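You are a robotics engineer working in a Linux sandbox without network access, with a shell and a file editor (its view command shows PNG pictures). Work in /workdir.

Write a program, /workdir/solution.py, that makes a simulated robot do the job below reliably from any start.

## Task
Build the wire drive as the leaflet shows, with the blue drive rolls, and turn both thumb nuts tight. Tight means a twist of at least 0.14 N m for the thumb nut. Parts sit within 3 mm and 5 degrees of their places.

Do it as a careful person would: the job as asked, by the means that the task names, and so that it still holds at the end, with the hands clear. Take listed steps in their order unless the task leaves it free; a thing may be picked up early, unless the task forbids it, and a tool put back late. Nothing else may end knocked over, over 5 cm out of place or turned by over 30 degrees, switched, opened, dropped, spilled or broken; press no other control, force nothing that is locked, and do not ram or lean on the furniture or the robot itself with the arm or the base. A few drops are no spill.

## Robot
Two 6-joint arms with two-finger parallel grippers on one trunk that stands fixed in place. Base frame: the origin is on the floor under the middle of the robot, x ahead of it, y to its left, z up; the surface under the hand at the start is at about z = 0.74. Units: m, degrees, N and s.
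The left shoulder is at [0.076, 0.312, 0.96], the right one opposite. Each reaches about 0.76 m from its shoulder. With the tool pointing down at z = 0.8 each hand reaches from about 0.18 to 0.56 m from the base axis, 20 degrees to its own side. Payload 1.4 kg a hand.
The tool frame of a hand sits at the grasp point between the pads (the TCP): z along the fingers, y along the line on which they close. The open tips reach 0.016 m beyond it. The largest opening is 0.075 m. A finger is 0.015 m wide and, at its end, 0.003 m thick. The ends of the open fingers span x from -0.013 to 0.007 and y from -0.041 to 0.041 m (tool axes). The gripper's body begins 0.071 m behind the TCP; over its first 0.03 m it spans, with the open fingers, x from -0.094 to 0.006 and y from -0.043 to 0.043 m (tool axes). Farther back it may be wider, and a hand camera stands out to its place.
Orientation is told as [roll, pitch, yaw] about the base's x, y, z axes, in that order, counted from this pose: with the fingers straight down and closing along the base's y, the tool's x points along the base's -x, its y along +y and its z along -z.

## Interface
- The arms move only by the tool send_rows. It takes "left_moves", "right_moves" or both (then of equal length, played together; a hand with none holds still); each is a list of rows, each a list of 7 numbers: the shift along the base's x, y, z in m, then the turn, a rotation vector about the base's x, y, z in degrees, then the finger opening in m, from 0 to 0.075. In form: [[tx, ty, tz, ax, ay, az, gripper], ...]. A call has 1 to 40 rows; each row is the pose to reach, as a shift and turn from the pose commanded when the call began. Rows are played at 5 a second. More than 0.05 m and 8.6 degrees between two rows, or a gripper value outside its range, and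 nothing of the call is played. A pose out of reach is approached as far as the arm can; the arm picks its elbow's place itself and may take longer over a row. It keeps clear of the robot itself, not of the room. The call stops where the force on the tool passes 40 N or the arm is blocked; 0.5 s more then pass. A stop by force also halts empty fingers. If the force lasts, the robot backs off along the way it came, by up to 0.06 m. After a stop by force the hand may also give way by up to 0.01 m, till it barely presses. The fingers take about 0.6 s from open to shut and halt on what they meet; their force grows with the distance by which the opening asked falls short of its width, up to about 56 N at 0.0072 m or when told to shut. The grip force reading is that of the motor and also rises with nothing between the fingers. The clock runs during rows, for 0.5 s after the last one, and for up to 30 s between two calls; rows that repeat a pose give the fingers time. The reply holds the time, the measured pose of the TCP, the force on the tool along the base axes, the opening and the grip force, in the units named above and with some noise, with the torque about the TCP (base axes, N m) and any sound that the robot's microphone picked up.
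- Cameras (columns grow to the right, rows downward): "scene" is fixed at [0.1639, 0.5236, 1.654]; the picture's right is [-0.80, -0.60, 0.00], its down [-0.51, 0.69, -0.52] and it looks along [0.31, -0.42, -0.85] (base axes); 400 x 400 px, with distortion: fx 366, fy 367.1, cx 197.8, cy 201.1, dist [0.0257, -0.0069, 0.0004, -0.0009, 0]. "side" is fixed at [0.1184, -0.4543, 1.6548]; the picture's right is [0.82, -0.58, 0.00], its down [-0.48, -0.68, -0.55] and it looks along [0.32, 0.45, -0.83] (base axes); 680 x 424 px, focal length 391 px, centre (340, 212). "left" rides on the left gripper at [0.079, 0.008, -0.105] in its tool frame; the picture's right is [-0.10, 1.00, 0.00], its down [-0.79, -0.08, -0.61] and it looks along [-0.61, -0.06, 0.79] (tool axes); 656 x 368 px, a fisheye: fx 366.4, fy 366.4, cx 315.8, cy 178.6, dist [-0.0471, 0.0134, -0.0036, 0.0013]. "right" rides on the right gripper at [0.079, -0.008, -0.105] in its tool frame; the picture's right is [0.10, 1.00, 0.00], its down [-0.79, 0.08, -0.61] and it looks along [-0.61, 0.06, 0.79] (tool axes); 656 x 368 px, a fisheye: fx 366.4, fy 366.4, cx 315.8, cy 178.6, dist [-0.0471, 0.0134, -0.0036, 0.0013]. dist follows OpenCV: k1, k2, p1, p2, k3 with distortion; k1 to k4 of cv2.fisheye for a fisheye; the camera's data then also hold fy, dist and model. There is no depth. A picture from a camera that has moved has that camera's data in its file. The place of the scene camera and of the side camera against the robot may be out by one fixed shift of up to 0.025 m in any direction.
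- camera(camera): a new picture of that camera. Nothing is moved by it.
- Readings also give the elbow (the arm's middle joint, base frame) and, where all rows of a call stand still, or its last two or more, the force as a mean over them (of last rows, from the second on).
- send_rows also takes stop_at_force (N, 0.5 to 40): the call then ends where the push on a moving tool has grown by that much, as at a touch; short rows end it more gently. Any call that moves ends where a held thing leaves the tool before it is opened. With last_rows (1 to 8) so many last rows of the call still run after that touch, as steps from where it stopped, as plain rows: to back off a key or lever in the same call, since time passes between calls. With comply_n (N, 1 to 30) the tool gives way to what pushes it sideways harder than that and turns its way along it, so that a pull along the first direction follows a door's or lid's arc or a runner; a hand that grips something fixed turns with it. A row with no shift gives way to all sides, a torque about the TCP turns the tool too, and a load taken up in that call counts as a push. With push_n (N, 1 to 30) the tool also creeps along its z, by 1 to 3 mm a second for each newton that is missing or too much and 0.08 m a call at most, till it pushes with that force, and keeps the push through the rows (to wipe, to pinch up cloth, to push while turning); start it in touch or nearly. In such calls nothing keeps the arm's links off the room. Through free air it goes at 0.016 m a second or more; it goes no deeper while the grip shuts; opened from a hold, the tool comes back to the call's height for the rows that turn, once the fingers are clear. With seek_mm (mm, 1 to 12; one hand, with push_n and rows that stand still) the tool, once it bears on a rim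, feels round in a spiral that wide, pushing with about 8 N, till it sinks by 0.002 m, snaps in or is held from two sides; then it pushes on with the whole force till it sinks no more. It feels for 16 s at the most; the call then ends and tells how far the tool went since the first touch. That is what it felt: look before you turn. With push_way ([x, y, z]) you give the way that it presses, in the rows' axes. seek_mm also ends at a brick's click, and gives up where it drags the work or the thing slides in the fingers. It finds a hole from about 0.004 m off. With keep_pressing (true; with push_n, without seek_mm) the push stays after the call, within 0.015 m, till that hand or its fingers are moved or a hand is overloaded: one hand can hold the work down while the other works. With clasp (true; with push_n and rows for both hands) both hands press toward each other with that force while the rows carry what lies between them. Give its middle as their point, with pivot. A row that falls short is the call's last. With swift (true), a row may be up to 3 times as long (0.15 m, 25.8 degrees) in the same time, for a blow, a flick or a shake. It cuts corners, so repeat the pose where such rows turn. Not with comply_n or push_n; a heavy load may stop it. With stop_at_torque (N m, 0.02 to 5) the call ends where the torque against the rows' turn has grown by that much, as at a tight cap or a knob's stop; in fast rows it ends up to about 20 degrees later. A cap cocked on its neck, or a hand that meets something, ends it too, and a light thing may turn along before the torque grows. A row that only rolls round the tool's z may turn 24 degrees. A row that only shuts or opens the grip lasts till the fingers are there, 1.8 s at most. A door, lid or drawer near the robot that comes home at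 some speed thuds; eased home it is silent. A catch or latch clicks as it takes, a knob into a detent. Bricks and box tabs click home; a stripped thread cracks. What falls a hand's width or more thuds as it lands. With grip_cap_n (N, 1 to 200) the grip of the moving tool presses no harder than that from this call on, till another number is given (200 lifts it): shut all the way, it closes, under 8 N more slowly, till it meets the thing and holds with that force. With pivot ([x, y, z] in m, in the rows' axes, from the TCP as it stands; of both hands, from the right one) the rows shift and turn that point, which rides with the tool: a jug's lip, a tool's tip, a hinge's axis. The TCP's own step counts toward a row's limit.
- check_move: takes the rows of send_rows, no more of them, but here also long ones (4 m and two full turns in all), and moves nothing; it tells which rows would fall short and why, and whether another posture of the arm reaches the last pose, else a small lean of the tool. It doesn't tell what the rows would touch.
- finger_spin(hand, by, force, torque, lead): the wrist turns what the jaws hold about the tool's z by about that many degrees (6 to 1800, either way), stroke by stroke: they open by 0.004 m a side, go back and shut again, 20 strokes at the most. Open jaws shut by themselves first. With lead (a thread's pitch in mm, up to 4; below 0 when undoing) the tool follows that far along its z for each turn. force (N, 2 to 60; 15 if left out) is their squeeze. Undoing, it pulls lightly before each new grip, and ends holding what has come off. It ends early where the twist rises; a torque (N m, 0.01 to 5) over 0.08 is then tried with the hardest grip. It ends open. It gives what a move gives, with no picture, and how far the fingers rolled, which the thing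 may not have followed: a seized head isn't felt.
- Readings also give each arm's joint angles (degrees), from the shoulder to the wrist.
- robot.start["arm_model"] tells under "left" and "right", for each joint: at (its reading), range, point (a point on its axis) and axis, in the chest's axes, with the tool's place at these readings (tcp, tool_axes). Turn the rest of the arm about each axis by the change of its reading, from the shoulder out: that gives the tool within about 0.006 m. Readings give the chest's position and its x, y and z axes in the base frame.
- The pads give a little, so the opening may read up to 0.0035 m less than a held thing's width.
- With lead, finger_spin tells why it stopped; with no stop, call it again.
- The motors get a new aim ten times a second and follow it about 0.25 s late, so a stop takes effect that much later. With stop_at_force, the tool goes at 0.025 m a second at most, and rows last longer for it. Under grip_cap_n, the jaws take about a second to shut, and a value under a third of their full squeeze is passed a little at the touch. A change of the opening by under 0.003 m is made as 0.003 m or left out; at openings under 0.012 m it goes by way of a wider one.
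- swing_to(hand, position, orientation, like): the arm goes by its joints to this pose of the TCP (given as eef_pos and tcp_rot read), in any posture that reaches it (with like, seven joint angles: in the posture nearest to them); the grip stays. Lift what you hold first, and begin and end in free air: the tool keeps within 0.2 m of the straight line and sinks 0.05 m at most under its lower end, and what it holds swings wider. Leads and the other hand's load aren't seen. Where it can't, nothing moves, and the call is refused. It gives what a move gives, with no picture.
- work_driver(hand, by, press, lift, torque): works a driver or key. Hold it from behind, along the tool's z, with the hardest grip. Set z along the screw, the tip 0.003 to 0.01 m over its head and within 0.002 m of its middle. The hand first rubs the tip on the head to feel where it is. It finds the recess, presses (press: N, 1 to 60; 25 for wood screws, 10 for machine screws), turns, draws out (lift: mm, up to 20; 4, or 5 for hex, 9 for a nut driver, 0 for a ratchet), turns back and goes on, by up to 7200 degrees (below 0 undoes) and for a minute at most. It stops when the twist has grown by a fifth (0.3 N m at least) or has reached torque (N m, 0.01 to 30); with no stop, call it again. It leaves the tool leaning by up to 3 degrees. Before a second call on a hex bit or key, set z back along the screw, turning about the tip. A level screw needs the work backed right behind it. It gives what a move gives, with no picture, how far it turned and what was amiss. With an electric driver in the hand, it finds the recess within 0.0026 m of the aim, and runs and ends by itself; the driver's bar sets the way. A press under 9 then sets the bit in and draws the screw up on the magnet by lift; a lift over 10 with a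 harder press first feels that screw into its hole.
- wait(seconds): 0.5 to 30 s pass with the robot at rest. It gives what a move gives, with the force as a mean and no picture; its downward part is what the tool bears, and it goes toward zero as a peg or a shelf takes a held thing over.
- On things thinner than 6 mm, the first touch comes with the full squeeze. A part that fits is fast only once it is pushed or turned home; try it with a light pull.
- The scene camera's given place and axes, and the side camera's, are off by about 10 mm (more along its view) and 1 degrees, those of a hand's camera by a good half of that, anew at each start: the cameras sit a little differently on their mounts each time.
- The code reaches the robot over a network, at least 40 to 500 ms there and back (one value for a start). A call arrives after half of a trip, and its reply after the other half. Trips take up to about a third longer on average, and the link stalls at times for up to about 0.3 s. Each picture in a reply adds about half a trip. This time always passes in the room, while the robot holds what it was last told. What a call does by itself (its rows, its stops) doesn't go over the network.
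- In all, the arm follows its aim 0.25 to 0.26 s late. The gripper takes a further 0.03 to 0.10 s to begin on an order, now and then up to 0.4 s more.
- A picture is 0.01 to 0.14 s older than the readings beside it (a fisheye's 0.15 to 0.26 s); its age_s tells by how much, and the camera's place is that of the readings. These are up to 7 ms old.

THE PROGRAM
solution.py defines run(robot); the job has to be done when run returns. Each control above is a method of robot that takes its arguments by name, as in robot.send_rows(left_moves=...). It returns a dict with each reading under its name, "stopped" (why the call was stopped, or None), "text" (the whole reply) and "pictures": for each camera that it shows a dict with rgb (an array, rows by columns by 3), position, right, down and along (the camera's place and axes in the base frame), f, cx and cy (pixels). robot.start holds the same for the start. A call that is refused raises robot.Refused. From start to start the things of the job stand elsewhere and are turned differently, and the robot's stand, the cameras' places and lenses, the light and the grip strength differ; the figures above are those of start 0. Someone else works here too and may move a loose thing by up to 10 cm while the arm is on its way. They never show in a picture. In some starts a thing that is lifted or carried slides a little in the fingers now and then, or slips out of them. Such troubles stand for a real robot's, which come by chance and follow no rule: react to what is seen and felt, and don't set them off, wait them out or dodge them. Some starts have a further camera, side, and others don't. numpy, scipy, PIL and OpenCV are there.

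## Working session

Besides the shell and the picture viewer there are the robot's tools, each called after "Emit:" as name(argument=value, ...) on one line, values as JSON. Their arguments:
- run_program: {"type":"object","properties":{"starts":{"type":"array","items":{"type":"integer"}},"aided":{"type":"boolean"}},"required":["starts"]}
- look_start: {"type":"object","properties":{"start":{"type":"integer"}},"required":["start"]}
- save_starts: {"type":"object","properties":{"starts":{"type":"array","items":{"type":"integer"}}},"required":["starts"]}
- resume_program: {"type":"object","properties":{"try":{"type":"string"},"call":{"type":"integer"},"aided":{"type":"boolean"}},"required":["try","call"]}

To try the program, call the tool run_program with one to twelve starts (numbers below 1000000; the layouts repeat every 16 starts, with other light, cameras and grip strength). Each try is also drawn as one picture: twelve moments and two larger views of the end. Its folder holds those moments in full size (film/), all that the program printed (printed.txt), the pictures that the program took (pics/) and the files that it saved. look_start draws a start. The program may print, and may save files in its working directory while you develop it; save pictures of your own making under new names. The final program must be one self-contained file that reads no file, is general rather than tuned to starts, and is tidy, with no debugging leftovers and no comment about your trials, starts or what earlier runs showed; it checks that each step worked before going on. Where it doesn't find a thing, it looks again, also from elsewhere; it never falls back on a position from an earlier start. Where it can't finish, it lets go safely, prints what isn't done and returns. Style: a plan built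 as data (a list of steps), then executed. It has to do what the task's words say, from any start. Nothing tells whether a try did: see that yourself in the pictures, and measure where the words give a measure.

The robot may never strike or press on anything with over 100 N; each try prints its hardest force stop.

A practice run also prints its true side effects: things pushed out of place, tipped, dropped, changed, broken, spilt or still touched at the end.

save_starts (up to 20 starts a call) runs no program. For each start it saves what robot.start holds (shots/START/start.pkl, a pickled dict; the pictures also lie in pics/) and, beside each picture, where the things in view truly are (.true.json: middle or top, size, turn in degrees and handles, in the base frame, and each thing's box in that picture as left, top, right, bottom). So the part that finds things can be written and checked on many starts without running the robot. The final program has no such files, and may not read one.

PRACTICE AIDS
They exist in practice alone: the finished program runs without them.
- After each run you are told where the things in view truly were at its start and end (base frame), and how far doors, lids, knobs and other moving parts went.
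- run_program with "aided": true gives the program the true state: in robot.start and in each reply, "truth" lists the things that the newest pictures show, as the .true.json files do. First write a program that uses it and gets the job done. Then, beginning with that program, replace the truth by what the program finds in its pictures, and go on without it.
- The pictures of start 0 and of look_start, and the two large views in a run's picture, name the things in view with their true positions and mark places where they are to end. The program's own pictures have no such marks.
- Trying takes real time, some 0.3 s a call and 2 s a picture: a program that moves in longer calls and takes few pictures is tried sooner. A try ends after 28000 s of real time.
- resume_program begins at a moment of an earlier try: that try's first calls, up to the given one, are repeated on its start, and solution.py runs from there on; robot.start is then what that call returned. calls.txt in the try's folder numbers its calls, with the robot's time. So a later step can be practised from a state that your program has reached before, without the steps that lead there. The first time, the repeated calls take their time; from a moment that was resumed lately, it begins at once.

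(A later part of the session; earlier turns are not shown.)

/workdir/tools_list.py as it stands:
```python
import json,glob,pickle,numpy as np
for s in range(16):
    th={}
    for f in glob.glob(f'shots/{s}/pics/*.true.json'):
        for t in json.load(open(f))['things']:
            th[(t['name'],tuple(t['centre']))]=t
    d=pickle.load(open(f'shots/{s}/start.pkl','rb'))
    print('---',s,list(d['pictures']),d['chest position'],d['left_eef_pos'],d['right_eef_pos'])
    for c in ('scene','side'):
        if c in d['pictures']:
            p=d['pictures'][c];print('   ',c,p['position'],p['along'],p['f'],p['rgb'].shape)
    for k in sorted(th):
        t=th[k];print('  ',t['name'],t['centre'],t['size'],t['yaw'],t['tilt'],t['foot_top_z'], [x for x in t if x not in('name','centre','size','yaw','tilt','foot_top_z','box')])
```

```bash
cd /workdir; cat src/c_parts.py src/d_view.py
```

```text
# ---------------------------------------------------------------- the wire drive
# The plate's frame: x along the wire from inlet to outlet, y towards the motor, z up from its top face.
# A part's frame has its origin in its foot, under its bore where it has one, and lies like the plate's when fitted.

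TABLE = -50.0
SMALL_PIN = (0.0, -33.5)
STUDS = ((-31.0, -20.2), (31.0, -20.2))
ARM_PINS = ((-14.0, 46.2), (14.0, 46.2))
SIDE_PINS = ((-69.9, 19.2), (69.9, 19.2))
MIDDLE_POCKET, INLET_POCKET = (0.0, 0.0), (-68.9, 0.0)


def plate_shape():
    s = Shape(2.0)
    s.box((-87.9, 87.9), (-57.9, 61.9), (-11.4, 0))
    s.cylinder((*SMALL_PIN, 0), 3.9, 14.5)
    for side, stud, arm_pin, side_pin in zip((-1, 1), STUDS, ARM_PINS, SIDE_PINS):
        s.ring((side * 79.9, -49.7, 0), 3.85)
        s.cylinder((*stud, 0), 4.95, 20)
        s.cylinder((*stud, 20), 3.65, 8.1, rims=(1,))
        s.cylinder((*arm_pin, 0), 3.9, 28.9)
        s.cylinder((*side_pin, 0), 2.9, 21)
    for (x, y), (a, b) in ((MIDDLE_POCKET, (12.4, 7.35)), (INLET_POCKET, (10.3, 8.35))):
        s.loop(np.c_[rectangle((x - a, x + a), (y - b, y + b)), np.zeros(4)])
    s.box((60.1, 77.4), (-7.45, 7.45), (0, 21.8))
    s.cylinder((77.4, 0, 14.4), 5.25, 32.1, "x")
    s.cylinder((48, 0, 14.4), 2.1, 12.1, "x")
    s.cylinder((0, 43, -28.8), 16.4, 78.2, "y", rims=(1,))
    s.box((-36.8, 36.8), (-47.6, 43), (-44.7, -11.4), rims=(), sides=False)
    s.box((-69.9, 69.9), (-57.5, 60), (TABLE, -44.7), rims=(1,), sides=False)
    s.box((-98, 98), (-11, 11), (TABLE, -42), rims=(), sides=False)
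    return s.done()


def gear_shape(teeth, tip, root, hub, bore, height):
    s = Shape(0.9)
    a = (np.arange(teeth)[:, None] + (-0.39, -0.12, 0.12, 0.39)).ravel() * 2 * math.pi / teeth
    r = np.tile((root, tip, tip, root), teeth)
    s.loop(np.c_[r * np.cos(a), r * np.sin(a), np.full(len(a), 8.3)])
    s.cylinder((0, 0, 0), root + 0.5, 8.2, rims=(), sides=False)
    s.cylinder((0, 0, 8.3), hub, height - 8.3, rims=(1,))
    s.ring((0, 0, height), bore)
    return s.done()


def roll_shape():
    s = Shape(1.2)
    s.cylinder((0, 0, 0.3), 19.95, 11.3)
    s.ring((0, 0, 11.6), 11.35)
    for z in (4.85, 7.15):
        s.ring((0, 0, z), 19.95)
    return s.done()


def nut_shape():
    s = Shape(0.9)
    s.cylinder((0, 0, 0.3), 13.1, 14.5)
    s.ring((0, 0, 14.8), 4.5)
    return s.done()


def middle_guide_shape():
    s = Shape(1.2)
    s.box((-11.85, 11.85), (-6.87, 6.87), (0.2, 33.8))
    return s.done()


def inlet_guide_shape():
    s = Shape(1.2)
    s.box((-9.78, 9.78), (-7.72, 7.72), (0.1, 33.9))
    s.cylinder((9.78, 0, 20.8), 1.7, 10.9, "x", rims=(1,))
    s.cylinder((-22, 0, 20.8), 4.5, 12.2, "x", rims=(1,), sides=False)
    s.cylinder((-22, 0, 20.8), 7.25, 3, "x", rims=(0,), sides=False)
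    return s.done()


def arm_shape(side):
    """A pressure arm whose fork points to that side."""
    s = Shape(1.2)
    flip = np.array([side, 1])
    cheek = np.array([(10.2, 5.4), (6.6, -25.9), (9.4, -34.1), (14.6, -36.7), (22.4, -36.0), (42.2, -3.4), (42.2, 5.4)])
    s.cylinder((0, 0, 0), 10.6, 27.4, rims=(1,))
    s.ring((0, 0, 27.4), 4.2)
    s.prism(rectangle((15.9, 39.6), (-8.1, 3.7)) * flip, 27.9, 42)
    s.cylinder((side * 16.7, -26, 8.2), 20, 11)
    s.ring((side * 16.7, -26, 27.9), 4.9)
    s.prism(cheek * flip, 22.5, 27.9, rims=(1,), sides=False)
    s.prism(cheek * flip, 0, 4.7, rims=(), sides=False)
    for z in (4.7, 22.5):
        s.line((*cheek[4] * flip, z), (*cheek[5] * flip, z))
    s.prism(rectangle((10.2, 42.2), (-4.5, 5.4)) * flip, 0, 22.5, rims=(), sides=False)
    s.prism(rectangle((42.2, 66), (-4.5, 5.6)) * flip, 0, 7.4)
    for prong in ((42.2, 51.9), (60.2, 66)):
        s.prism(rectangle(prong, (-4.5, 5.6)) * flip, 7.4, 21.3, rims=(1,))
    return s.done()


def tensioner_shape():
    s = Shape(1.2)
    s.cylinder((0, 0, 0.3), 8.1, 23.3)
    s.ring((0, 0, 23.6), 3.35)
    s.cylinder((0, 7, 12), 2.2, 28, "y", rims=())
    s.cylinder((0, 35, 12), 6.3, 5.5, "y")
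    s.cylinder((0, 40.5, 12), 11.55, 22.8, "y")
    return s.done()


# ---------------------------------------------------------------- pictures and fitting shapes to them

class View:
    """One picture with its lens; frame is the camera's pose in the base frame."""

    def __init__(self, picture):
        self.rgb = np.asarray(picture["rgb"])[:, :, :3]
        self.size = np.array(self.rgb.shape[1::-1])
        self.focal = np.array([picture["f"], picture.get("fy") or picture["f"]], float)
        self.middle = np.array([picture["cx"], picture["cy"]], float) - 0.5
        self.fisheye = picture.get("model") == "fisheye"
        given = picture.get("dist")
        self.dist = np.zeros(5) if given is None else np.asarray(given, float)
        u, _, v = np.linalg.svd(np.array([picture[k] for k in ("right", "down", "along")], float).T)
        self.given = pose(np.asarray(picture["position"], float) * 1000, u @ v)
        self.frame = self.given
        self.covers = []
        self.tints = self._tensor = self._maps = None

    def pixels(self, points):
        """Pixels of points given in the camera's own frame."""
        d = self.dist
        if self.fisheye:
            r = np.hypot(points[..., 0], points[..., 1]) + 1e-9
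            t = np.arctan2(r, points[..., 2])
            s = t * t
            flat = points[..., :2] * (t * (1 + s * (d[0] + s * (d[1] + s * (d[2] + s * d[3])))) / r)[..., None]
        else:
            flat = points[..., :2] / np.maximum(points[..., 2:], 1e-6)
            s = np.minimum((flat ** 2).sum(-1, keepdims=True), 2.0)
            flat = flat * (1 + s * (d[0] + s * (d[1] + s * d[4])))
        return flat * self.focal + self.middle

    def project(self, points):
        return self.pixels(apply(inv(self.frame), points))

    def rays(self, pixels):
        """Directions in the base frame."""
        d = self.dist
        flat = (np.asarray(pixels, float) - self.middle) / self.focal
        bent = norm(flat, axis=-1, keepdims=True) + 1e-9
        t = bent
        for _ in range(6):
            s = t * t
            t = bent / (1 + s * (d[0] + s * (d[1] + s * (d[2] + s * d[3] if self.fisheye else d[4]))))
        t = t if self.fisheye else np.arctan(t)
        return np.concatenate([flat / bent * np.sin(t), np.cos(t)], -1) @ self.frame[:3, :3].T

    def on_level(self, pixels, z):
        way = self.rays(pixels)
        return self.frame[:3, 3] + way * (z - self.frame[2, 3]) / np.minimum(way[..., 2:], -1e-3)

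    def inside(self, pixels, margin=2):
        return np.all((pixels >= margin) & (pixels <= self.size - 1 - margin), axis=-1)

    @property
    def tensor(self):
        """Squared colour gradients (xx, xy, yy) at twice the picture's size, in units of a faint edge."""
        if self._tensor is None:
            colour = self.rgb.astype(np.float32) * np.float32(110 / np.clip(np.median(self.rgb[..., 1]), 50, 160))
            colour = cv2.transform(colour, np.float32([[0.4, 0.4, 0.2], [0.6, -0.6, 0], [0.3, 0.3, -0.6]]))
            colour = cv2.GaussianBlur(cv2.resize(colour, None, fx=2, fy=2, interpolation=cv2.INTER_CUBIC), (0, 0), 1.0)
            gx, gy = (cv2.Scharr(colour, cv2.CV_32F, *order, scale=1 / 16) for order in ((1, 0), (0, 1)))
            add = np.ones((1, 3), np.float32)
            tensor = cv2.merge([cv2.transform(a * b, add) for a, b in ((gx, gx), (gx, gy), (gy, gy))])
            grain = math.sqrt(np.percentile(tensor[::7, ::7, 0] + tensor[::7, ::7, 2], 35))
            self._tensor = tensor / np.float32((2.0 + 1.5 * grain) ** 2)
        return self._tensor

    def strength(self, pixels, normals):
        """Gradient across the normals, and how purely it runs that way; pixels is (n, m, 2)."""
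        t = cv2.remap(self.tensor, (pixels * 2 + 0.5).astype(np.float32), None, cv2.INTER_LINEAR)
        x, y = normals[:, :1], normals[:, 1:]
        across = np.maximum(t[..., 0] * x * x + 2 * t[..., 1] * x * y + t[..., 2] * y * y, 0)
        return np.sqrt(across), across / (t[..., 0] + t[..., 2] + 1e-6)

    def candidates(self, pixels, normals, reach):
        """Offsets along the normals of the edges within reach, and their weights."""
        offsets = np.arange(-reach - 0.5, reach + 0.6, 0.5)
        s, pure = self.strength(pixels[:, None] + offsets[None, :, None] * normals[:, None], normals)
        a, b, c = s[:, :-2], s[:, 1:-1], s[:, 2:]
        peak = (b > a) & (b >= c)
        fine = 0.25 * (c - a) / np.maximum(2 * b - a - c, 1e-6)
        return offsets[1:-1] + np.where(peak, fine, 0), peak * pure[:, 1:-1] ** 5 * b * b / (1 + b * b)

    @property
    def maps(self):
        """Thinned and blurred edges for each of eight directions, at half size."""
        if self._maps is None:
            t = cv2.resize(self.tensor, tuple(map(int, self.size)), interpolation=cv2.INTER_AREA)
            total = t[..., 0] + t[..., 2] + 1e-6
            self._maps = []
            for a in np.arange(8) * math.pi / 8:
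                x, y = math.cos(a), math.sin(a)
                across = t[..., 0] * x * x + 2 * t[..., 1] * x * y + t[..., 2] * y * y
                pure = (across / total) ** 2
                edge = cv2.dilate(pure ** 2 * pure * across / (3 + across), np.ones((2, 2), np.uint8), anchor=(0, 0))[::2, ::2]
                self._maps.append(cv2.GaussianBlur(edge, (0, 0), 0.9) - 0.7 * cv2.GaussianBlur(edge, (0, 0), 4))
            self._maps = np.array(self._maps)
        return self._maps


def outline(view, shape, place, others=()):
    """The shape's visible edge points: in its own frame, their pixels, the normals there, and pixels per mm."""
    to_camera = inv(view.frame) @ place
    eye = inv(to_camera)[:3, 3]
    points, tangents = shape.edges(eye)
    seen = apply(to_camera, points)
    keep = (seen[:, 2] > 5) & view.inside(view.pixels(seen), 3)
    points, tangents = points[keep], tangents[keep]
    keep = ~shape.hides(eye, points)
    for group, grow in ((others, 0.4), (view.covers, 1.2)):
        for other, where in group:
            if keep.any():
                change = inv(where) @ place
                keep[keep] = ~other.hides(apply(change, eye), apply(change, points[keep]), grow)
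    points, tangents = points[keep], tangents[keep]
    seen = apply(to_camera, points)
    pixels = view.pixels(seen)
    way = view.pixels(seen + 0.1 * tangents @ to_camera[:3, :3].T) - pixels
    length = norm(way, axis=1) + 1e-9
    return points, pixels, np.c_[-way[:, 1], way[:, 0]] / length[:, None], length * 10


def evidence(view, shape, place, others, sigma):
    """Normal equations for a small move of the shape in its own frame; its matched and its whole edge length."""
    points, pixels, normals, scale = outline(view, shape, place, others)
    if len(points) < 4:
        return np.zeros((6, 6)), np.zeros(6), 0.0, 0.0
    offsets, weights = view.candidates(pixels, normals, math.ceil(2.5 * sigma))
    weights = weights * np.exp(-offsets ** 2 / (2 * sigma ** 2))
    total = weights.sum(1)
    miss = (weights * offsets).sum(1) / (total + 1e-9)
    length = np.minimum(scale * shape.step, 5.0)
    trust = total / (total + 0.15) * length / (12 * sigma ** 2)
    to_camera = inv(view.frame) @ place
    seen = apply(to_camera, points)
    slope = np.stack([((view.pixels(seen + 0.01 * to_camera[:3, k]) - pixels) * normals).sum(1) for k in range(3)], 1) * 100
    rows = np.hstack([slope, cross(points, slope)])
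    return (rows.T * trust) @ rows, rows.T @ (trust * miss), (weights.max(1) * length).sum(), length.sum()


class Fit:
    def __init__(self, place, score, length, information):
        self.place, self.score, self.length, self.information = place, score, length, information


def belief(shifts, turns):
    """Information for standard deviations along (mm) and about (degrees) a shape's own axes."""
    return np.diag(np.r_[np.broadcast_to(shifts, 3), np.radians(np.broadcast_to(turns, 3))] ** -2.0)


def fit(views, shape, start, prior, others=(), expected=None, sigmas=(3, 2, 1.4, 1, 0.8, 0.8)):
    """Moves the shape from start until its edges lie on those of the pictures."""
    place, expected = start, start if expected is None else expected
    for sigma in sigmas:
        for _ in range(2):
            left, right, matched, length = map(sum, zip(*(evidence(v, shape, place, others, sigma) for v in views)))
            step = np.linalg.solve(left + prior, right - prior @ untwist(inv(expected) @ place))
            place = place @ twist(step)
            if step @ left @ step < 0.05:
                break
    return Fit(place, matched / max(length, 1e-6), length, left)


def best_slides(view, shape, place, others, reach, count=3):
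    """The slides of the shape's picture, within reach pixels, at which its edges match best."""
    _, pixels, normals, scale = outline(view, shape, place, others)
    if len(pixels) < 8:
        return []
    pick = slice(None, None, max(1, len(pixels) // 300))
    pixels, normals, scale = pixels[pick], normals[pick], np.minimum(scale[pick] * shape.step, 5.0)
    r = int(reach / 2) + 1
    maps = np.pad(view.maps, ((0, 0), (r, r + 1), (r, r + 1)))
    way = np.round(np.arctan2(normals[:, 1], normals[:, 0]) * 8 / math.pi).astype(int) % 8
    total = np.zeros((2 * r + 1, 2 * r + 1), np.float32)
    for k, (u, v), weight in zip(way, np.round((pixels - 0.5) / 2).astype(int), scale / scale.sum()):
        total += maps[k, v:v + 2 * r + 1, u:u + 2 * r + 1] * np.float32(weight)
    rows, columns = np.nonzero(total >= cv2.dilate(total, np.ones((5, 5), np.uint8)))
    order = np.argsort(-total[rows, columns])[:count]
    middle = pixels.mean(0)
    return [(total[rows[i], columns[i]], middle, middle + 2.0 * np.array([columns[i] - r, rows[i] - r])) for i in order]


def swung(view, place, old, new):
    """The place turned about the camera so that what showed at pixel old shows at pixel new."""
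    about = pose(view.frame[:3, 3])
    return about @ pose(axes=rot(cross(view.rays(old), view.rays(new)))) @ inv(about) @ place
```

```bash
cd /workdir; cat src/e_chain.py src/f_arm.py src/g_find.py dev/lib.py dev/r5.py; cat solution.py
```

```text
# ---------------------------------------------------------------- an arm's joints

JOINTS = [0, 1, 3, 4, 5, 6]


class Chain:
    """The six joints of one arm: a swivel, three parallel hinges, and two wrist axes that meet."""

    def __init__(self, start, side):
        model = start["arm_model"][side]
        chest = pose(np.array(start["chest position"]) * 1000, np.array(start["chest axes"]).T)
        self.rest = np.array(model["at"], float)[JOINTS]
        self.range = np.array(model["range"], float)[JOINTS]
        self.points = apply(chest, np.array(model["point"])[JOINTS] * 1000)
        self.axes = np.array([unit(chest[:3, :3] @ a) for a in np.array(model["axis"])[JOINTS]])
        u, _, v = np.linalg.svd(np.array(model["tool_axes"]).T)
        self.tool = chest @ pose(np.array(model["tcp"]) * 1000, u @ v)
        along = np.linalg.lstsq(np.c_[self.axes[5], -self.axes[4]], self.points[4] - self.points[5], rcond=None)[0]
        wrist = self.points[5] + along[0] * self.axes[5]
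        self.wrist = apply(inv(self.tool), wrist)
        self.base = self.points[0] * (1, 1, 0)
        out = cross(self.axes[1], np.array([0, 0, 1.0]))
        joints = [complex(p[2], (p - self.base) @ out) for p in (*self.points[1:4], wrist)]
        self.shoulder, self.links = joints[0], np.abs(np.diff(joints))
        self.zero = 0.0
        self.signs = np.array([np.sign(self.axes[0, 2]), 1, 1, 1, 1, 1])
        for k in (4, 5):
            change = self.solve(self.forward(self.rest + np.eye(6)[k])) - self.solve(self.tool)
            self.signs[k] = np.sign(change[k])
        self.zero = self.rest - self.solve(self.tool)

    def frames(self, q):
        """How each link has moved from its rest, and the joints' points and axes."""
        moved, points, axes = np.eye(4), [], []
        for point, axis, change in zip(self.points, self.axes, np.radians(q - self.rest)):
            points.append(apply(moved, point))
            axes.append(moved[:3, :3] @ axis)
            r = rot(axis * change)
            moved = moved @ pose(point - r @ point, r)
        return moved, np.array(points), np.array(axes)

    def forward(self, q):
        return self.frames(q)[0] @ self.tool

    def solve(self, tool):
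        """The joint angles for a tool pose; out of reach, the elbow's angle falls below its range."""
        wrist = apply(tool, self.wrist) - self.base
        swivel = math.atan2(wrist[1], wrist[0])
        out, side = np.array([math.cos(swivel), math.sin(swivel), 0]), np.array([-math.sin(swivel), math.cos(swivel), 0])
        z = tool[:3, 2]
        last = complex(z[2], z @ out)
        span = complex(wrist[2], wrist @ out) - self.links[2] * last / abs(last) - self.shoulder
        a, b = self.links[:2]
        cosine = (abs(span) ** 2 - a * a - b * b) / (2 * a * b)
        bend = math.acos(max(cosine, -1.0)) if cosine < 1 else -math.sqrt(2 * (cosine - 1))
        upper = np.angle(span) - math.atan2(b * math.sin(bend), a + b * math.cos(bend))
        hinge = unit(cross(side, z))
        roll = math.atan2(tool[:3, 1] @ hinge, tool[:3, 0] @ hinge)
        angles = np.degrees([swivel, upper, bend, np.angle(last) - upper - bend, math.asin(z @ side), roll])
        middle = self.range.mean(1)
        return middle + wrap(self.signs * angles + self.zero - middle)


# ---------------------------------------------------------------- moving one arm

class Trouble(Exception):
    """A step did not work out."""


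def read_pose(reply, side):
    roll, pitch, yaw = reply[side + "_tcp_rot"]
    return pose(np.array(reply[side + "_eef_pos"]) * 1000, turn("z", yaw) @ turn("y", pitch) @ turn("x", roll) @ DOWN)


class Arm:
    """Moves the tool to poses, making up for the joints' friction and for the errors of their readings."""

    def __init__(self, robot, side, start):
        self.robot, self.side = robot, side
        self.chain = Chain(start, side)
        self.offsets = np.zeros(6)
        self.friction = np.array([0.3, 0.95, 0.7, 0.6, 0.4, 0.45])
        self.sag = np.zeros(6)
        self.note(start)
        self.command = self.read
        self.asked = min(self.opening, 75.0)

    def note(self, reply):
        self.reply = reply
        self.read = read_pose(reply, self.side)
        self.opening = reply[self.side + "_opening"] * 1000
        self.force = np.array(reply[self.side + "_contact_force"], float)

    @property
    def joints(self):
        return self.chain.solve(self.read) + self.offsets

    @property
    def tool(self):
        return self.chain.forward(self.joints)

    @property
    def lead(self):
        """How far each joint's command lies ahead of its reading."""
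        return self.chain.solve(self.command) - self.chain.solve(self.read)

    def play(self, commands, opening=None, **options):
        """Sends the commanded poses as rows."""
        self.asked = self.asked if opening is None else float(np.clip(opening, 0, 75))
        for first in range(0, len(commands), 40):
            rows = [[*((c[:3, 3] - self.command[:3, 3]) / 1000).tolist(),
                     *np.degrees(rotvec(c @ inv(self.command))).tolist(), self.asked / 1000]
                    for c in commands[first:first + 40]]
            self.note(self.robot.send_rows(**{self.side + "_moves": rows}, **options))
            self.command = commands[first:first + 40][-1]
        return self.reply

    def commands(self, tools):
        """Commanded poses that lead the joints through these tool poses."""
        q, lead, commands = self.joints, self.lead, []
        for tool in tools:
            goal = self.chain.solve(tool)
            way = np.clip((goal - q) / 0.06, -1, 1)
            lead = lead + np.abs(way) * (self.sag + np.sign(way) * self.friction - lead)
            commands.append(self.chain.forward(goal - self.offsets + lead))
            q = goal
        return commands

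    def line(self, goal, step=30.0, begin=None):
        begin = self.tool if begin is None else begin
        count = max(1, math.ceil(norm(goal[:3, 3] - begin[:3, 3]) / step), math.ceil(angle(goal @ inv(begin)) / 6))
        return [between(begin, goal, (k + 1) / count) for k in range(count)]


# ---------------------------------------------------------------- finding things on the green mat

TABLE_HEIGHT = 740.0


def tints(view):
    """Per pixel, against the mat: the logarithms of red / green, of blue / green and of the brightness."""
    if view.tints is None:
        logs = np.log(cv2.GaussianBlur(view.rgb.astype(np.float32), (0, 0), 0.7) + 4)
        raw = np.dstack([logs[..., 0] - logs[..., 1], logs[..., 2] - logs[..., 1], logs[..., 1]])
        sample = raw[::3, ::3].reshape(-1, 3)
        green = -(sample[:, 0] + sample[:, 1]) / 2
        sample = sample[(green > 0.13) & (green < 0.33) & (sample[:, 0] < -0.02) & (sample[:, 1] < -0.08) & (sample[:, 2] > 3.6)]
        view.tints = raw - np.float32(np.median(sample, axis=0) if len(sample) > 200 else (-0.2, -0.25, 4.6))
    return view.tints


def plate_guesses(views, count=3):
    """Likely places of the plate, best first: a grey rectangle with mat all round. It may lie the other way round."""
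    cell = 4.0
    xs, ys = np.arange(60, 900, cell), np.arange(-760, 760, cell)
    grid = np.dstack([*np.meshgrid(xs, ys), np.full((len(ys), len(xs)), TABLE_HEIGHT - TABLE)])
    grey, mat, seen = np.zeros((3,) + grid.shape[:2], np.float32)
    for view in views:
        u, v, light = cv2.split(tints(view))
        pixels = view.project(grid).astype(np.float32)
        free = view.inside(pixels) & (apply(inv(view.frame), grid)[..., 2] > 50)
        for shape, place in view.covers:
            free[free] = ~shape.hides(apply(inv(place), view.frame[:3, 3]), apply(inv(place), grid[free]), 1.0)
        free &= cv2.remap(light, pixels, None, cv2.INTER_LINEAR) > -0.6
        for total, mask in ((grey, (np.hypot(u - 0.3, v - 0.13) < 0.16) & (light < 0.85)), (mat, np.hypot(u, v) < 0.12)):
            total += free * cv2.remap(mask.astype(np.float32), pixels, None, cv2.INTER_LINEAR)
        seen += free
    grey, mat = (2 * grey - seen) / (seen + 0.2), (mat - 0.7 * grey) / (seen + 0.2)
    x, y = np.meshgrid(*[np.arange(-40, 41) * cell] * 2)
    yaws, scores = np.arange(-180, 0, 5), []
    for a in np.radians(yaws):
        out = np.maximum(np.abs(x * math.cos(a) + y * math.sin(a)) - 88, np.abs(y * math.cos(a) - x * math.sin(a)) - 60)
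        inner, rim = np.float32(out < 0), np.float32((out > 0) & (out < 30))
        scores.append(cv2.filter2D(grey, -1, inner / inner.sum()) + cv2.filter2D(mat, -1, rim / rim.sum()))
    best, guesses = np.max(scores, axis=0), []
    for _ in range(count):
        row, column = np.unravel_index(best.argmax(), best.shape)
        guesses.append(pose(grid[row, column], turn("z", yaws[np.argmax([s[row, column] for s in scores])])))
        guesses[-1].flags.writeable = True; print(round(float(best.max()), 2), end=' ')
        best[norm(grid - grid[row, column], axis=2) < 100] = -9
    return guesses
import glob,os,json,sys,pickle,time
_src=sorted(glob.glob('/workdir/src/*.py'))
for _f in _src: exec(compile(open(_f).read(),_f,'exec'))
np.set_printoptions(precision=2,suppress=True,linewidth=170)
def loadpic(path):
    p=json.load(open(path+'.json'));p['rgb']=cv2.imread(path+'.png')[:,:,::-1].copy();return p
def loadview(path): return View(loadpic(path))
def draw(view,items,scale=2,crop=None,flip=True,gain=1.0):
    im=cv2.resize(np.clip(view.rgb[:,:,::-1]*float(gain),0,255).astype('uint8'),None,fx=scale,fy=scale,interpolation=cv2.INTER_CUBIC)
    cols=[(0,255,255),(255,0,255),(255,255,0),(0,0,255),(0,255,0)];allp=[]
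    for i,(s,T) in enumerate(items):
        _,px,_,_=outline(view,s,T,[x for j,x in enumerate(items) if j!=i]);allp.append(px)
        for u,v in (px+0.5)*scale-0.5: 
            im[int(round(v)),int(round(u))]=cols[i%5]
            if scale>2: im[int(round(v)):int(round(v))+2,int(round(u)):int(round(u))+2]=cols[i%5]
    if crop:
        c=view.project(apply(items[0][1],items[0][0].centre))*scale;w,h=crop[0]*scale,crop[1]*scale
        im=cv2.getRectSubPix(im,(int(w),int(h)),(float(round(c[0]))+0.5,float(round(c[1]))+0.5))
    return im[::-1,::-1].copy() if flip and view.fisheye else im
def mont(path,ims,cols,labels=None):
    ims=[i.copy() for i in ims]
    if labels:
        for i,l in zip(ims,labels): cv2.putText(i,str(l),(3,13),0,0.45,(255,255,255),1)
    h=max(i.shape[0] for i in ims);w=max(i.shape[1] for i in ims)
    ims=[np.pad(i,((0,h-i.shape[0]),(0,w-i.shape[1]),(0,0))) for i in ims]
    while len(ims)%cols: ims.append(np.zeros_like(ims[0]))
    cv2.imwrite(path,np.vstack([np.hstack(ims[i:i+cols]) for i in range(0,len(ims),cols)]))
def calibrate(make,P,free,obs,sigmas=(1.5,1,1,0.8,0.8),prior=None,poseprior=None):
    """obs: list of [view,place,others]; each has its own 6-dof pose. Fits the free dimension parameters."""
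    P=dict(P);P0=dict(P)
    for sigma in sigmas:
        cache={};n=len(free)
        def shapes(v):
            a=getattr(v,'arg',())
            if a not in cache: cache[a]=make(P,*a),[make({**P,k:P[k]+1e-3},*a) for k in free]
            return cache[a]
        H=np.eye(n)/9.0;g=-np.array([P[k]-P0[k] for k in free])/9.0;keep=[]
        for k,w in (prior or {}).items(): i=free.index(k);H[i,i]+=w;g[i]-=w*(P[k]-P0[k])
        for o in obs:
            vs,T,others=o[:3];vs=vs if isinstance(vs,list) else [vs]
            A=np.zeros((6+n,6+n));b=np.zeros(6+n)
            for v in vs:
                S,Sd=shapes(v);pts,px,nr,sc=outline(v,S,T,others)
                if len(pts)<4: continue
                C=inv(v.frame)@T;eye=inv(C)[:3,3];allp,_=S.edges(eye)
                d={tuple(p):i for i,p in enumerate(allp)};idx=[d[tuple(p)] for p in pts]
                off,w=v.candidates(px,nr,math.ceil(2.5*sigma));w=w*np.exp(-off**2/2/sigma**2);tot=w.sum(1);miss=(w*off).sum(1)/(tot+1e-9)
                tr=tot/(tot+0.15)*np.minimum(sc*S.step,5)/(12*sigma**2);seen=apply(C,pts)
                sl=np.stack([((v.pixels(seen+0.01*C[:3,k])-px)*nr).sum(1) for k in range(3)],1)*100
                cols=[]
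                for s in Sd:
                    e=s.edges(eye)[0]
                    cols.append(((e[idx]-pts)*sl).sum(1)*1e3 if len(e)==len(allp) else np.zeros(len(pts)))
                J=np.hstack([sl,cross(pts,sl),np.array(cols).T]);A+=(J.T*tr)@J;b+=J.T@(tr*miss)
            A[:6,:6]+=belief(20,10) if poseprior is None else poseprior
            if len(o)>3: b[:6]-=poseprior@untwist(inv(o[3])@T)
            K=np.linalg.solve(A[:6,:6],np.c_[A[:6,6:],b[:6]]);H+=A[6:,6:]-A[6:,:6]@K[:,:n];g+=b[6:]-A[6:,:6]@K[:,n];keep.append(K)
        d=np.linalg.solve(H,g)
        for k,x in zip(free,d): P[k]+=x
        for o,K in zip(obs,keep): o[1]=o[1]@twist(K[:,n]-K[:,:n]@d)
    print(', '.join(f'{k}={P[k]:.2f}({s:.2f})' for k,s in zip(free,np.sqrt(np.diag(inv(H))))))
    return P
def rpy(e): return turn('z',e[2])@turn('y',e[1])@turn('x',e[0])@DOWN
def toolpose(o,n): return pose(np.array(o[n+'_eef_pos'])*1000,rpy(o[n+'_tcp_rot']))
def startpkl(s): return pickle.load(open(f'/workdir/shots/{s}/start.pkl','rb'))
def mount_of(pic,tool,opening=75.0):
    """true camera pose in the tool frame"""
    v=View(pic);v.frame=inv(tool)@v.given;S=hand_shape(opening);best=None
    for dz in (-14,-7,0,7,14):
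        T=pose(v.frame[:3,2]*dz)
        for sc,a,b in best_slides(v,S,T,(),50,2):
            f=fit([v],S,pose(T[:3,3]+(v.rays(b)-v.rays(a))*110),belief(7,0.35),expected=np.eye(4),sigmas=(4,3,2,1.4,1,0.8))
            if best is None or f.score>best.score: best=f
    return v.frame,inv(best.place)@v.frame,best.score
import sys; sys.path.insert(0,'/workdir/dev')
from lib import *
_d=startpkl(1)
_M={n:mount_of(_d['pictures'][n],toolpose(_d,n)) for n in ('left','right')}
_C={n:Chain(_d,n) for n in _M}
_O={'left':([-0.12,0.07,0.2,1.02,1.97,-1.39],[-0.65,-0.59,0.1,-0.16,-0.07,0.17]),'right':([0.96,0.05,0.27,-0.53,1.2,0.08],[-1.68,1.25,0.51,-0.01,-0.17,-0.34])}
def view5(k):
    name=glob.glob('/workdir/runs/005_start1/pics/%03d_*t.png'%k)[0][:-4];n=name.split('_')[-1]
    v=loadview(name);tool=v.given@inv(_M[n][0]);c=_C[n]
    tool=c.forward(c.solve(tool)+_O[n][0])
    v.frame=tool@twist(np.array(_O[n][1])*[1,1,1,.01745,.01745,.01745])@_M[n][1];v.covers=[(hand_shape(75.0),v.frame@inv(_M[n][1]))];v.k=k
    return v
def seek(v,S,T0,reach=25,prior=None,yaws=(0,)):
    best=None
    for y in yaws:
        T1=T0@turn('z',y)
        for sc,a,b in best_slides(v,S,T1,(),reach):
            T2=swung(v,T1,a,b)
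            f=fit([v],S,T2,belief(2,(0.5,0.5,5)) if prior is None else prior,sigmas=(3,2,1.4,1,0.8))
            if best is None or f.score>best.score: best=f
    return best
import sys; sys.path.insert(0,'/workdir/dev')
from lib import *
def grasp_pose(p,yaw,tilt): return pose(p,turn('z',yaw)@turn('y',-tilt)@DOWN)
def _run(robot):
    A=Arm(robot,'left',robot.start);log=[];c=A.chain
    f=np.array([0.28,0.8,0.7,0.6,0.4,0.45]);sg=np.array([1,1,-1,1,1,1])
    rng=np.random.default_rng(1)
    for G in (grasp_pose((480,70,850),-20,12),grasp_pose((400,280,820),30,0)):
        A.play(A.line(G,30,A.command));q=c.solve(G)
        for name,amps in (('a',np.repeat([1.5,-1.4,1.3,-1.2,1.1,-1.0,.9,-.8],1)),('b',np.repeat([2.2,-2,1.8,-1.6,1.4,-1.2,1.0,-.8],1)),('c',np.repeat([1.4,-1.25,1.1,-0.95,.8,-.65],2)),
             ('d',np.linspace(2.0,0.6,16)*(-1)**np.arange(16)),('e',np.repeat([1.2,-1.1,1.0,-.9,.8,-.7,.6,-.5],2))):
            L=[]
            for k in range(6):
                p=c.forward(q+f*2*rng.choice([-1,1],6))
                A.play([p]*3+[G]*2+[c.forward(q+f*sg*a) for a in amps]+[G]*2)
                L.append(np.r_[A.lead,A.read[:3,3]-G[:3,3]])
            print(name,'mean',np.mean(L,0),'sd',np.std(L,0),flush=True);log.append((name,G,L))
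        print(np.array(A.reply['left_joint angles'])[JOINTS]-A.joints)
        L=[]
        for k in range(4): A.note(robot.wait(seconds=2));print(A.lead,A.read[:3,3]-G[:3,3])
    pickle.dump(log,open('log.pkl','wb'))
    for x,tilt in ((290,25),(290,15),(330,25),(330,35),(250,0),(220,0),(370,45)):
        G=grasp_pose((x,300,775),0,tilt);rows=[[*((t[:3,3]-A.command[:3,3])/1000).tolist(),*np.degrees(rotvec(t@inv(A.command))).tolist(),0.075] for t in A.line(G,30,A.command)]
        r=robot.check_move(left_moves=rows);print(x,tilt,c.solve(G),r['text'][:400],[k for k in r])
    G=grasp_pose((290,300,790),0,35);A.play(A.line(G,30,A.command));print(A.reply['text'],A.reply['stopped'],A.joints,c.solve(G))
def run(robot):
    import contextlib
    with open('out.txt','w') as f, contextlib.redirect_stdout(f): _run(robot)
```

View /workdir/start0/pics/000_scene.png

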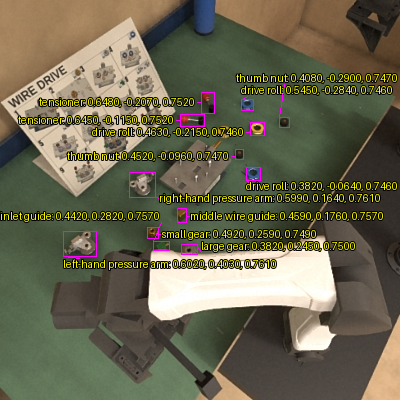

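```bash
cd /workdir; python3 tools_list.py | head -70; ls v | head -100; cat shots/1/pics/*scene*.true.json | head -60; ls runs/005_start1/pics | head -80
```

```text
--- 0 ['scene', 'right', 'left', 'side'] [-0.0, -0.0001, 0.96] [0.249, 0.4811, 0.9884] [0.278, -0.4435, 1.0159]
    scene [0.1639 0.5236 1.654 ] [ 0.3107 -0.418  -0.8537] 366.0 (400, 400, 3)
    side [ 0.1184 -0.4543  1.6548] [ 0.3176  0.4518 -0.8337] 390.8 (424, 680, 3)
   drive roll [0.382, -0.064, 0.746] [0.04, 0.04, 0.012] -88.0 0 [0.74, 0.752] []
   drive roll [0.463, -0.215, 0.746] [0.04, 0.04, 0.012] -90.0 0 [0.74, 0.752] []
   drive roll [0.545, -0.284, 0.746] [0.04, 0.04, 0.012] -97.0 0 [0.74, 0.752] []
   inlet guide [0.442, 0.282, 0.757] [0.043, 0.016, 0.034] -114.0 0 [0.74, 0.774] []
   large gear [0.382, 0.245, 0.75] [0.04, 0.04, 0.02] -94.0 0 [0.74, 0.76] []
   large gear [0.388, 0.327, 0.75] [0.04, 0.04, 0.02] -85.0 0 [0.74, 0.76] []
   left-hand pressure arm [0.602, 0.403, 0.761] [0.076, 0.056, 0.042] -100.0 0 [0.74, 0.782] []
   middle wire guide [0.459, 0.176, 0.757] [0.024, 0.014, 0.034] -99.0 0 [0.74, 0.774] []
   right-hand pressure arm [0.599, 0.164, 0.761] [0.076, 0.056, 0.042] -109.0 0 [0.74, 0.782] []
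   small gear [0.492, 0.259, 0.749] [0.025, 0.025, 0.018] -71.0 0 [0.74, 0.758] []
   tensioner [0.645, -0.115, 0.752] [0.023, 0.075, 0.024] -62.0 0 [0.74, 0.764] []
   tensioner [0.648, -0.207, 0.752] [0.023, 0.075, 0.024] -124.0 0 [0.74, 0.764] []
   thumb nut [0.408, -0.29, 0.747] [0.026, 0.026, 0.015] -110.0 0 [0.74, 0.755] []
   thumb nut [0.452, -0.096, 0.747] [0.026, 0.026, 0.015] -64.0 0 [0.74, 0.755] []
--- 1 ['scene', 'right', 'left', 'side'] [-0.0, 0.0, 0.9601] [0.2534, 0.4719, 0.9883] [0.2711, -0.4528, 1.0197]
    scene [ 0.3102 -0.5657  1.6237] [ 0.0905  0.6047 -0.7913] 412.4 (400, 400, 3)
    side [0.2782 0.5755 1.6234] [ 0.2468 -0.5501 -0.7978] 465.6 (424, 680, 3)
   drive roll [0.463, -0.215, 0.746] [0.04, 0.04, 0.012] -90.0 0 [0.74, 0.752] []
   drive roll [0.531, -0.315, 0.746] [0.04, 0.04, 0.012] -105.0 0 [0.74, 0.752] []
   drive roll [0.557, -0.055, 0.746] [0.04, 0.04, 0.012] -105.0 0 [0.74, 0.752] []
   inlet guide [0.49, 0.236, 0.757] [0.043, 0.016, 0.034] -96.0 0 [0.74, 0.774] []
   large gear [0.333, 0.271, 0.75] [0.04, 0.04, 0.02] -79.0 0 [0.74, 0.76] []
   large gear [0.493, 0.162, 0.75] [0.04, 0.04, 0.02] -62.0 0 [0.74, 0.76] []
   left-hand pressure arm [0.543, 0.388, 0.761] [0.076, 0.056, 0.042] -70.0 0 [0.74, 0.782] []
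   middle wire guide [0.529, 0.22, 0.757] [0.024, 0.014, 0.034] -75.0 0 [0.74, 0.774] []
   right-hand pressure arm [0.599, 0.252, 0.761] [0.076, 0.056, 0.042] -116.0 0 [0.74, 0.782] []
   small gear [0.353, 0.11, 0.749] [0.025, 0.025, 0.018] -75.0 0 [0.74, 0.758] []
   tensioner [0.622, -0.127, 0.752] [0.023, 0.075, 0.024] -85.0 0 [0.74, 0.764] []
   tensioner [0.644, -0.227, 0.752] [0.023, 0.075, 0.024] -98.0 0 [0.74, 0.764] []
   thumb nut [0.458, -0.293, 0.747] [0.026, 0.026, 0.015] -90.0 0 [0.74, 0.755] []
   thumb nut [0.465, -0.158, 0.747] [0.026, 0.026, 0.015] -84.0 0 [0.74, 0.755] []
--- 2 ['scene', 'right', 'left', 'side'] [0.0002, -0.0, 0.96] [0.2563, 0.4749, 0.9894] [0.3038, -0.135, 0.9899]
    scene [ 0.4994 -0.4774  1.6233] [-0.0078  0.5274 -0.8496] 373.1 (400, 400, 3)
    side [-0.0316 -0.4987  1.9009] [ 0.3848  0.4265 -0.8186] 582.5 (424, 680, 3)
   drive roll [0.451, -0.153, 0.746] [0.04, 0.04, 0.012] -89.0 0 [0.74, 0.752] []
   drive roll [0.463, -0.215, 0.746] [0.04, 0.04, 0.012] -90.0 0 [0.74, 0.752] []
   drive roll [0.538, -0.14, 0.746] [0.04, 0.04, 0.012] -90.0 0 [0.74, 0.752] []
   drive roll [0.594, -0.321, 0.746] [0.04, 0.04, 0.012] -60.0 0 [0.74, 0.752] []
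   inlet guide [0.46, 0.28, 0.757] [0.043, 0.016, 0.034] -115.0 0 [0.74, 0.774] []
   large gear [0.371, 0.3, 0.75] [0.04, 0.04, 0.02] -94.0 0 [0.74, 0.76] []
   large gear [0.415, 0.37, 0.75] [0.04, 0.04, 0.02] -81.0 0 [0.74, 0.76] []
   left-hand pressure arm [0.547, 0.374, 0.761] [0.076, 0.056, 0.042] -92.0 0 [0.74, 0.782] []
   middle wire guide [0.547, 0.236, 0.757] [0.024, 0.014, 0.034] -75.0 0 [0.74, 0.774] []
   right-hand pressure arm [0.625, 0.142, 0.761] [0.076, 0.056, 0.042] -124.0 0 [0.74, 0.782] []
   small gear [0.444, 0.178, 0.749] [0.025, 0.025, 0.018] -82.0 0 [0.74, 0.758] []
   tensioner [0.625, -0.056, 0.752] [0.023, 0.075, 0.024] -70.0 0 [0.74, 0.764] []
   tensioner [0.689, -0.198, 0.752] [0.023, 0.075, 0.024] -125.0 0 [0.74, 0.764] []
   thumb nut [0.43, -0.333, 0.747] [0.026, 0.026, 0.015] -88.0 0 [0.74, 0.755] []
   thumb nut [0.622, -0.18, 0.747] [0.026, 0.026, 0.015] -80.0 0 [0.74, 0.755] []
--- 3 ['scene', 'right', 'left', 'side'] [0.0, 0.0, 0.96] [0.2458, 0.4829, 0.9889] [0.2763, -0.4407, 1.0177]
    scene [ 0.8341 -0.6304  1.4636] [-0.3942  0.6452 -0.6545] 420.3 (400, 400, 3)
    side [0.1515 0.0021 1.8103] [ 0.345   0.0433 -0.9376] 490.2 (424, 680, 3)
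   drive roll [0.401, -0.157, 0.746] [0.04, 0.04, 0.012] -84.0 0 [0.74, 0.752] []
   drive roll [0.463, -0.215, 0.746] [0.04, 0.04, 0.012] -90.0 0 [0.74, 0.752] []
   drive roll [0.542, -0.295, 0.746] [0.04, 0.04, 0.012] -71.0 0 [0.74, 0.752] []
   inlet guide [0.514, 0.34, 0.757] [0.043, 0.016, 0.034] -99.0 0 [0.74, 0.774] []
   large gear [0.362, 0.165, 0.75] [0.04, 0.04, 0.02] -78.0 0 [0.74, 0.76] []
   large gear [0.438, 0.281, 0.75] [0.04, 0.04, 0.02] -78.0 0 [0.74, 0.76] []
   left-hand pressure arm [0.652, 0.414, 0.761] [0.076, 0.056, 0.042] -92.0 0 [0.74, 0.782] []
   middle wire guide [0.451, 0.172, 0.757] [0.024, 0.014, 0.034] -56.0 0 [0.74, 0.774] []
   right-hand pressure arm [0.67, 0.272, 0.761] [0.076, 0.056, 0.042] -56.0 0 [0.74, 0.782] []
   small gear [0.518, 0.21, 0.749] [0.025, 0.025, 0.018] -113.0 0 [0.74, 0.758] []
   tensioner [0.635, -0.025, 0.752] [0.023, 0.075, 0.024] -106.0 0 [0.74, 0.764] []
   tensioner [0.636, -0.231, 0.752] [0.023, 0.075, 0.024] -117.0 0 [0.74, 0.764] []
   thumb nut [0.389, -0.221, 0.747] [0.026, 0.026, 0.015] -112.0 0 [0.74, 0.755] []
   thumb nut [0.54, -0.189, 0.747] [0.026, 0.026, 0.015] -84.0 0 [0.74, 0.755] []
--- 4 ['scene', 'right', 'left', 'side'] [0.0001, 0.0001, 0.96] [0.2775, 0.4413, 0.9873] [0.2453, -0.4824, 0.988]
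a.png
b.png
c.png
{"time_s": 0.0, "things": [{"name": "small gear", "centre": [0.353, 0.11, 0.749], "size": [0.025, 0.025, 0.018], "yaw": -75.0, "tilt": 0, "foot_top_z": [0.74, 0.758], "box": [182, 200, 193, 212]}, {"name": "large gear", "centre": [0.493, 0.162, 0.75], "size": [0.04, 0.04, 0.02], "yaw": -62.0, "tilt": 0, "foot_top_z": [0.74, 0.76], "box": [228, 178, 240, 182]}, {"name": "drive roll", "centre": [0.557, -0.055, 0.746], "size": [0.04, 0.04, 0.012], "yaw": -105.0, "tilt": 0, "foot_top_z": [0.74, 0.752], "box": [270, 240, 287, 257]}, {"name": "left-hand pressure arm", "centre": [0.543, 0.388, 0.761], "size": [0.076, 0.056, 0.042], "yaw": -70.0, "tilt": 0, "foot_top_z": [0.74, 0.782], "box": [229, 114, 250, 135]}, {"name": "tensioner", "centre": [0.622, -0.127, 0.752], "size": [0.023, 0.075, 0.024], "yaw": -85.0, "tilt": 0, "foot_top_z": [0.74, 0.764], "box": [298, 262, 331, 278]}, {"name": "large gear", "centre": [0.333, 0.271, 0.75], "size": [0.04, 0.04, 0.02], "yaw": -79.0, "tilt": 0, "foot_top_z": [0.74, 0.76], "box": [166, 157, 181, 170]}, {"name": "drive roll", "centre": [0.531, -0.315, 0.746], "size": [0.04, 0.04, 0.012], "yaw": -105.0, "tilt": 0, "foot_top_z": [0.74, 0.752], "box": [290, 347, 311, 370]}, {"name": "right-hand pressure arm", "centre": [0.599, 0.252, 0.761], "size": [0.076, 0.056, 0.042], "yaw": -116.0, "tilt": 0, "foot_top_z": [0.74, 0.782], "box": [256, 144, 277, 169]}, {"name": "tensioner", "centre": [0.644, -0.227, 0.752], "size": [0.023, 0.075, 0.024], "yaw": -98.0, "tilt": 0, "foot_top_z": [0.74, 0.764], "box": [321, 303, 358, 315]}, {"name": "middle wire guide", "centre": [0.529, 0.22, 0.757], "size": [0.024, 0.014, 0.034], "yaw": -75.0, "tilt": 0, "foot_top_z": [0.74, 0.774], "box": [239, 158, 248, 172]}, {"name": "inlet guide", "centre":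 [0.49, 0.236, 0.757], "size": [0.043, 0.016, 0.034], "yaw": -96.0, "tilt": 0, "foot_top_z": [0.74, 0.774], "box": [226, 154, 232, 169]}, {"name": "thumb nut", "centre": [0.465, -0.158, 0.747], "size": [0.026, 0.026, 0.015], "yaw": -84.0, "tilt": 0, "foot_top_z": [0.74, 0.755], "box": [246, 285, 258, 299]}, {"name": "thumb nut", "centre": [0.458, -0.293, 0.747], "size": [0.026, 0.026, 0.015], "yaw": -90.0, "tilt": 0, "foot_top_z": [0.74, 0.755], "box": [257, 345, 271, 361]}, {"name": "drive roll", "centre": [0.463, -0.215, 0.746], "size": [0.04, 0.04, 0.012], "yaw": -90.0, "tilt": 0, "foot_top_z": [0.74, 0.752], "box": [248, 307, 266, 327]}]}000_left.json
000_left.png
000_right.json
000_right.png
000_scene.json
000_scene.png
000_side.json
000_side.png
004_left.json
004_left.png
006_left.json
006_left.png
009_left.json
009_left.png
011_left.json
011_left.png
014_left.json
014_left.png
016_left.json
016_left.png
019_left.json
019_left.png
021_left.json
021_left.png
024_left.json
024_left.png
026_left.json
026_left.png
029_left.json
029_left.png
031_left.json
031_left.png
034_left.json
034_left.png
036_left.json
036_left.png
040_left.json
040_left.png
043_left.json
043_left.png
045_left.json
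045_left.png
048_left.json
048_left.png
052_left.json
052_left.png
054_left.json
054_left.png
057_left.json
057_left.png
060_left.json
060_left.png
064_left.json
064_left.png
066_left.json
066_left.png
069_left.json
069_left.png
072_left.json
072_left.png
076_left.json
076_left.png
078_left.json
078_left.png
080_left.json
080_left.png
083_left.json
083_left.png
085_left.json
085_left.png
089_left.json
089_left.png
092_left.json
092_left.png
094_left.json
094_left.png
096_left.json
096_left.png
099_left.json
099_left.pngTraceback (most recent call last):
  File "/workdir/tools_list.py", line 13, in <module>
    t=th[k];print('  ',t['name'],t['centre'],t['size'],t['yaw'],t['tilt'],t['foot_top_z'], [x for x in t if x not in('name','centre','size','yaw','tilt','foot_top_z','box')])
            ~~~~~^^^^^^^^^^^^^^^^^^^^^^^^^^^^^^^^^^^^^^^^^^^^^^^^^^^^^^^^^^^^^^^^^^^^^^^^^^^^^^^^^^^^^^^^^^^^^^^^^^^^^^^^^^^^^^^^^^^^^^^^^^^^^^^^^^^^^^^^^^^^^^^^^^^^^^^^^^^^^
BrokenPipeError: [Errno 32] Broken pipe
```

```bash
cd /workdir; ls runs/005_start1/pics/*.png | wc -l; cat dev/mont.py; python3 dev/mont.py v/a.png 3 0.8 1 runs/005_start1/pics/{004,014,024,034,045,057,069,080,094}_left.png; ls runs/005_start1/pics/ | grep right.png | tr '\n' ' '; cat dev/m_parts.py | head -60
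```

```text
58
import sys,cv2,numpy as np
# usage: mont.py out cols scale rot files...
out,cols,sc,rot=sys.argv[1],int(sys.argv[2]),float(sys.argv[3]),int(sys.argv[4])
ims=[]
for f in sys.argv[5:]:
    im=cv2.imread(f)
    if rot: im=im[::-1,::-1].copy()
    im=cv2.resize(im,None,fx=sc,fy=sc,interpolation=cv2.INTER_CUBIC if sc>1 else cv2.INTER_AREA)
    cv2.putText(im,f.split('/')[-1][:-4],(4,14),0,0.45,(0,255,255),1);ims.append(im)
h=max(i.shape[0] for i in ims);w=max(i.shape[1] for i in ims)
ims=[np.pad(i,((0,h-i.shape[0]),(0,w-i.shape[1]),(0,0))) for i in ims]
while len(ims)%cols: ims.append(np.zeros_like(ims[0]))
cv2.imwrite(out,np.vstack([np.hstack(ims[i:i+cols]) for i in range(0,len(ims),cols)]))
000_right.png 104_right.png 107_right.png 109_right.png 111_right.png 114_right.png 118_right.png 120_right.png 122_right.png 125_right.png 128_right.png 130_right.png 133_right.png 135_right.png 139_right.png 141_right.png 143_right.png 146_right.png 148_right.png from r5 import *
def star(n,tip,root,a,b):
    t=np.array([(-b,root),(-a,tip),(a,tip),(b,root)])
    ang=(np.arange(n)[:,None]+t[:,0]).ravel()*2*np.pi/n;r=np.tile(t[:,1],n)
    return np.c_[r*np.cos(ang),r*np.sin(ang)]
def gear(P):
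    g=type('o',(),P);s=Shape(0.9)
    s.cylinder((0,0,0),g.root-0.5,g.dh,rims=(),sides=False)
    o=star(g.n,g.tip,g.root,g.a,g.b);s.loop(np.c_[o,np.full(len(o),g.dh)])
    s.cylinder((0,0,g.dh),g.hr,g.h-g.dh,rims=(1,));s.ring((0,0,g.h),g.br)
    return s.done()
def roll(P):
    g=type('o',(),P);s=Shape(1.2)
    s.cylinder((0,0,0),g.r,g.h);s.ring((0,0,g.h),g.br);s.ring((0,0,g.g0),g.r);s.ring((0,0,g.g1),g.r)
    return s.done()
def nut(P):
    g=type('o',(),P);s=Shape(0.9)
    s.cylinder((0,0,0),g.r,g.h);s.ring((0,0,g.h),g.br)
    return s.done()
def mid(P):
    g=type('o',(),P);s=Shape(1.2);s.box((-g.x,g.x),(-g.y,g.y),(0,g.h));return s.done()
def inlet(P):
    g=type('o',(),P);s=Shape(1.2);s.box((-g.x,g.x),(-g.y,g.y),(0,g.h))
    s.cylinder((g.x,0,g.z),g.tr,g.te-g.x,'x',rims=(1,));s.ring((-g.fe,0,g.z),g.fr,'x');s.cylinder((-g.fe,0,g.z),g.f0,g.fe-g.x,'x',rims=(1,),sides=False)
    return s.done()
def tens(P):
    g=type('o',(),P);s=Shape(1.2)
    s.cylinder((0,0,0),g.er,g.h);s.ring((0,0,g.h),g.br)
    s.cylinder((0,g.er-1,g.z),g.rr,g.c0-g.er+1,'y',rims=());s.cylinder((0,g.c0,g.z),g.cr,g.k0-g.c0,'y')
    s.cylinder((0,g.k0,g.z),g.kr,g.k1-g.k0,'y')
    return s.done()
J={'large':(gear,dict(n=20,tip=21,root=19,a=0.12,b=0.38,dh=8,hr=10.5,h=20,br=5.3),('n','h'),(333,271,740,-79),(76,78,80,83,85),(0,4.5,9,13.5)),
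'small':(gear,dict(n=12,tip=13.5,root=11.5,a=0.12,b=0.38,dh=8,hr=8.5,h=18,br=4.2),('n','h'),(353,110,740,-75),(89,92,94,96,76,80),(0,7,15,22)),
'roll':(roll,dict(r=20,h=12,br=12,g0=4.5,g1=7.5),(),(531,-315,740,0),(128,130,133,135,139),(0,)),
'nut':(nut,dict(r=13,h=15,br=4.5),(),(458,-293,740,0),(130,139,141,143,146),(0,)),
'mid':(mid,dict(x=12,y=7,h=34),(),(529,220,740,-75),(40,45,48,60,64),(0,)),
'inlet':(inlet,dict(x=10,y=8,h=34,z=22,tr=2,te=20,fe=22,fr=7,f0=4.5),(),(490,235,740,-96),(40,43,45,48,54,60,64,66),(0,)),
'tens':(tens,dict(er=7.5,h=24,br=3.5,z=12,rr=3,c0=36,cr=7,k0=43,kr=11.5,k1=67),(),(614.5,-223,740,-98),(118,120,122,125),(0,))}
if __name__=='__main__':
    ims=[];out={}
    for name in sys.argv[1:]:
        make,P,fixed,(x,y,z,yaw),ks,yaws=J[name];S=make(P);T0=shift(x,y,z)@turn('z',yaw);obs=[]
        for k in ks:
            v=view5(k);f=seek(v,S,T0,yaws=yaws);obs.append([v,f.place,()])
        for rep in range(2):
            m=np.median([o[1][:3,3] for o in obs],axis=0)
            for o in obs: o[3:]=[pose(m,upright(o[1]))]
            P=calibrate(make,P,[k for k in P if k not in fixed],obs,sigmas=(2,1.5,1.5,1,1,.8,.8),poseprior=belief(1.2,(.5,.5,5)))
        S=make(P)
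        for o in obs: print('  ',o[1][:3,3],round(heading(o[1]),1),round(lean(o[1]),1),round(fit([o[0]],S,o[1],belief(1,1),sigmas=(.8,)).score,2))
        w={'tens':(160,128,2.4),'small':(64,64,6),'inlet':(128,128,3)}.get(name,(110,110,3.5))
        ims+=[draw(o[0],[(S,o[1])],w[2],w[:2],gain=1.3) for o in (obs*2)[:5]]
    mont('v/a.png',ims,5)
```

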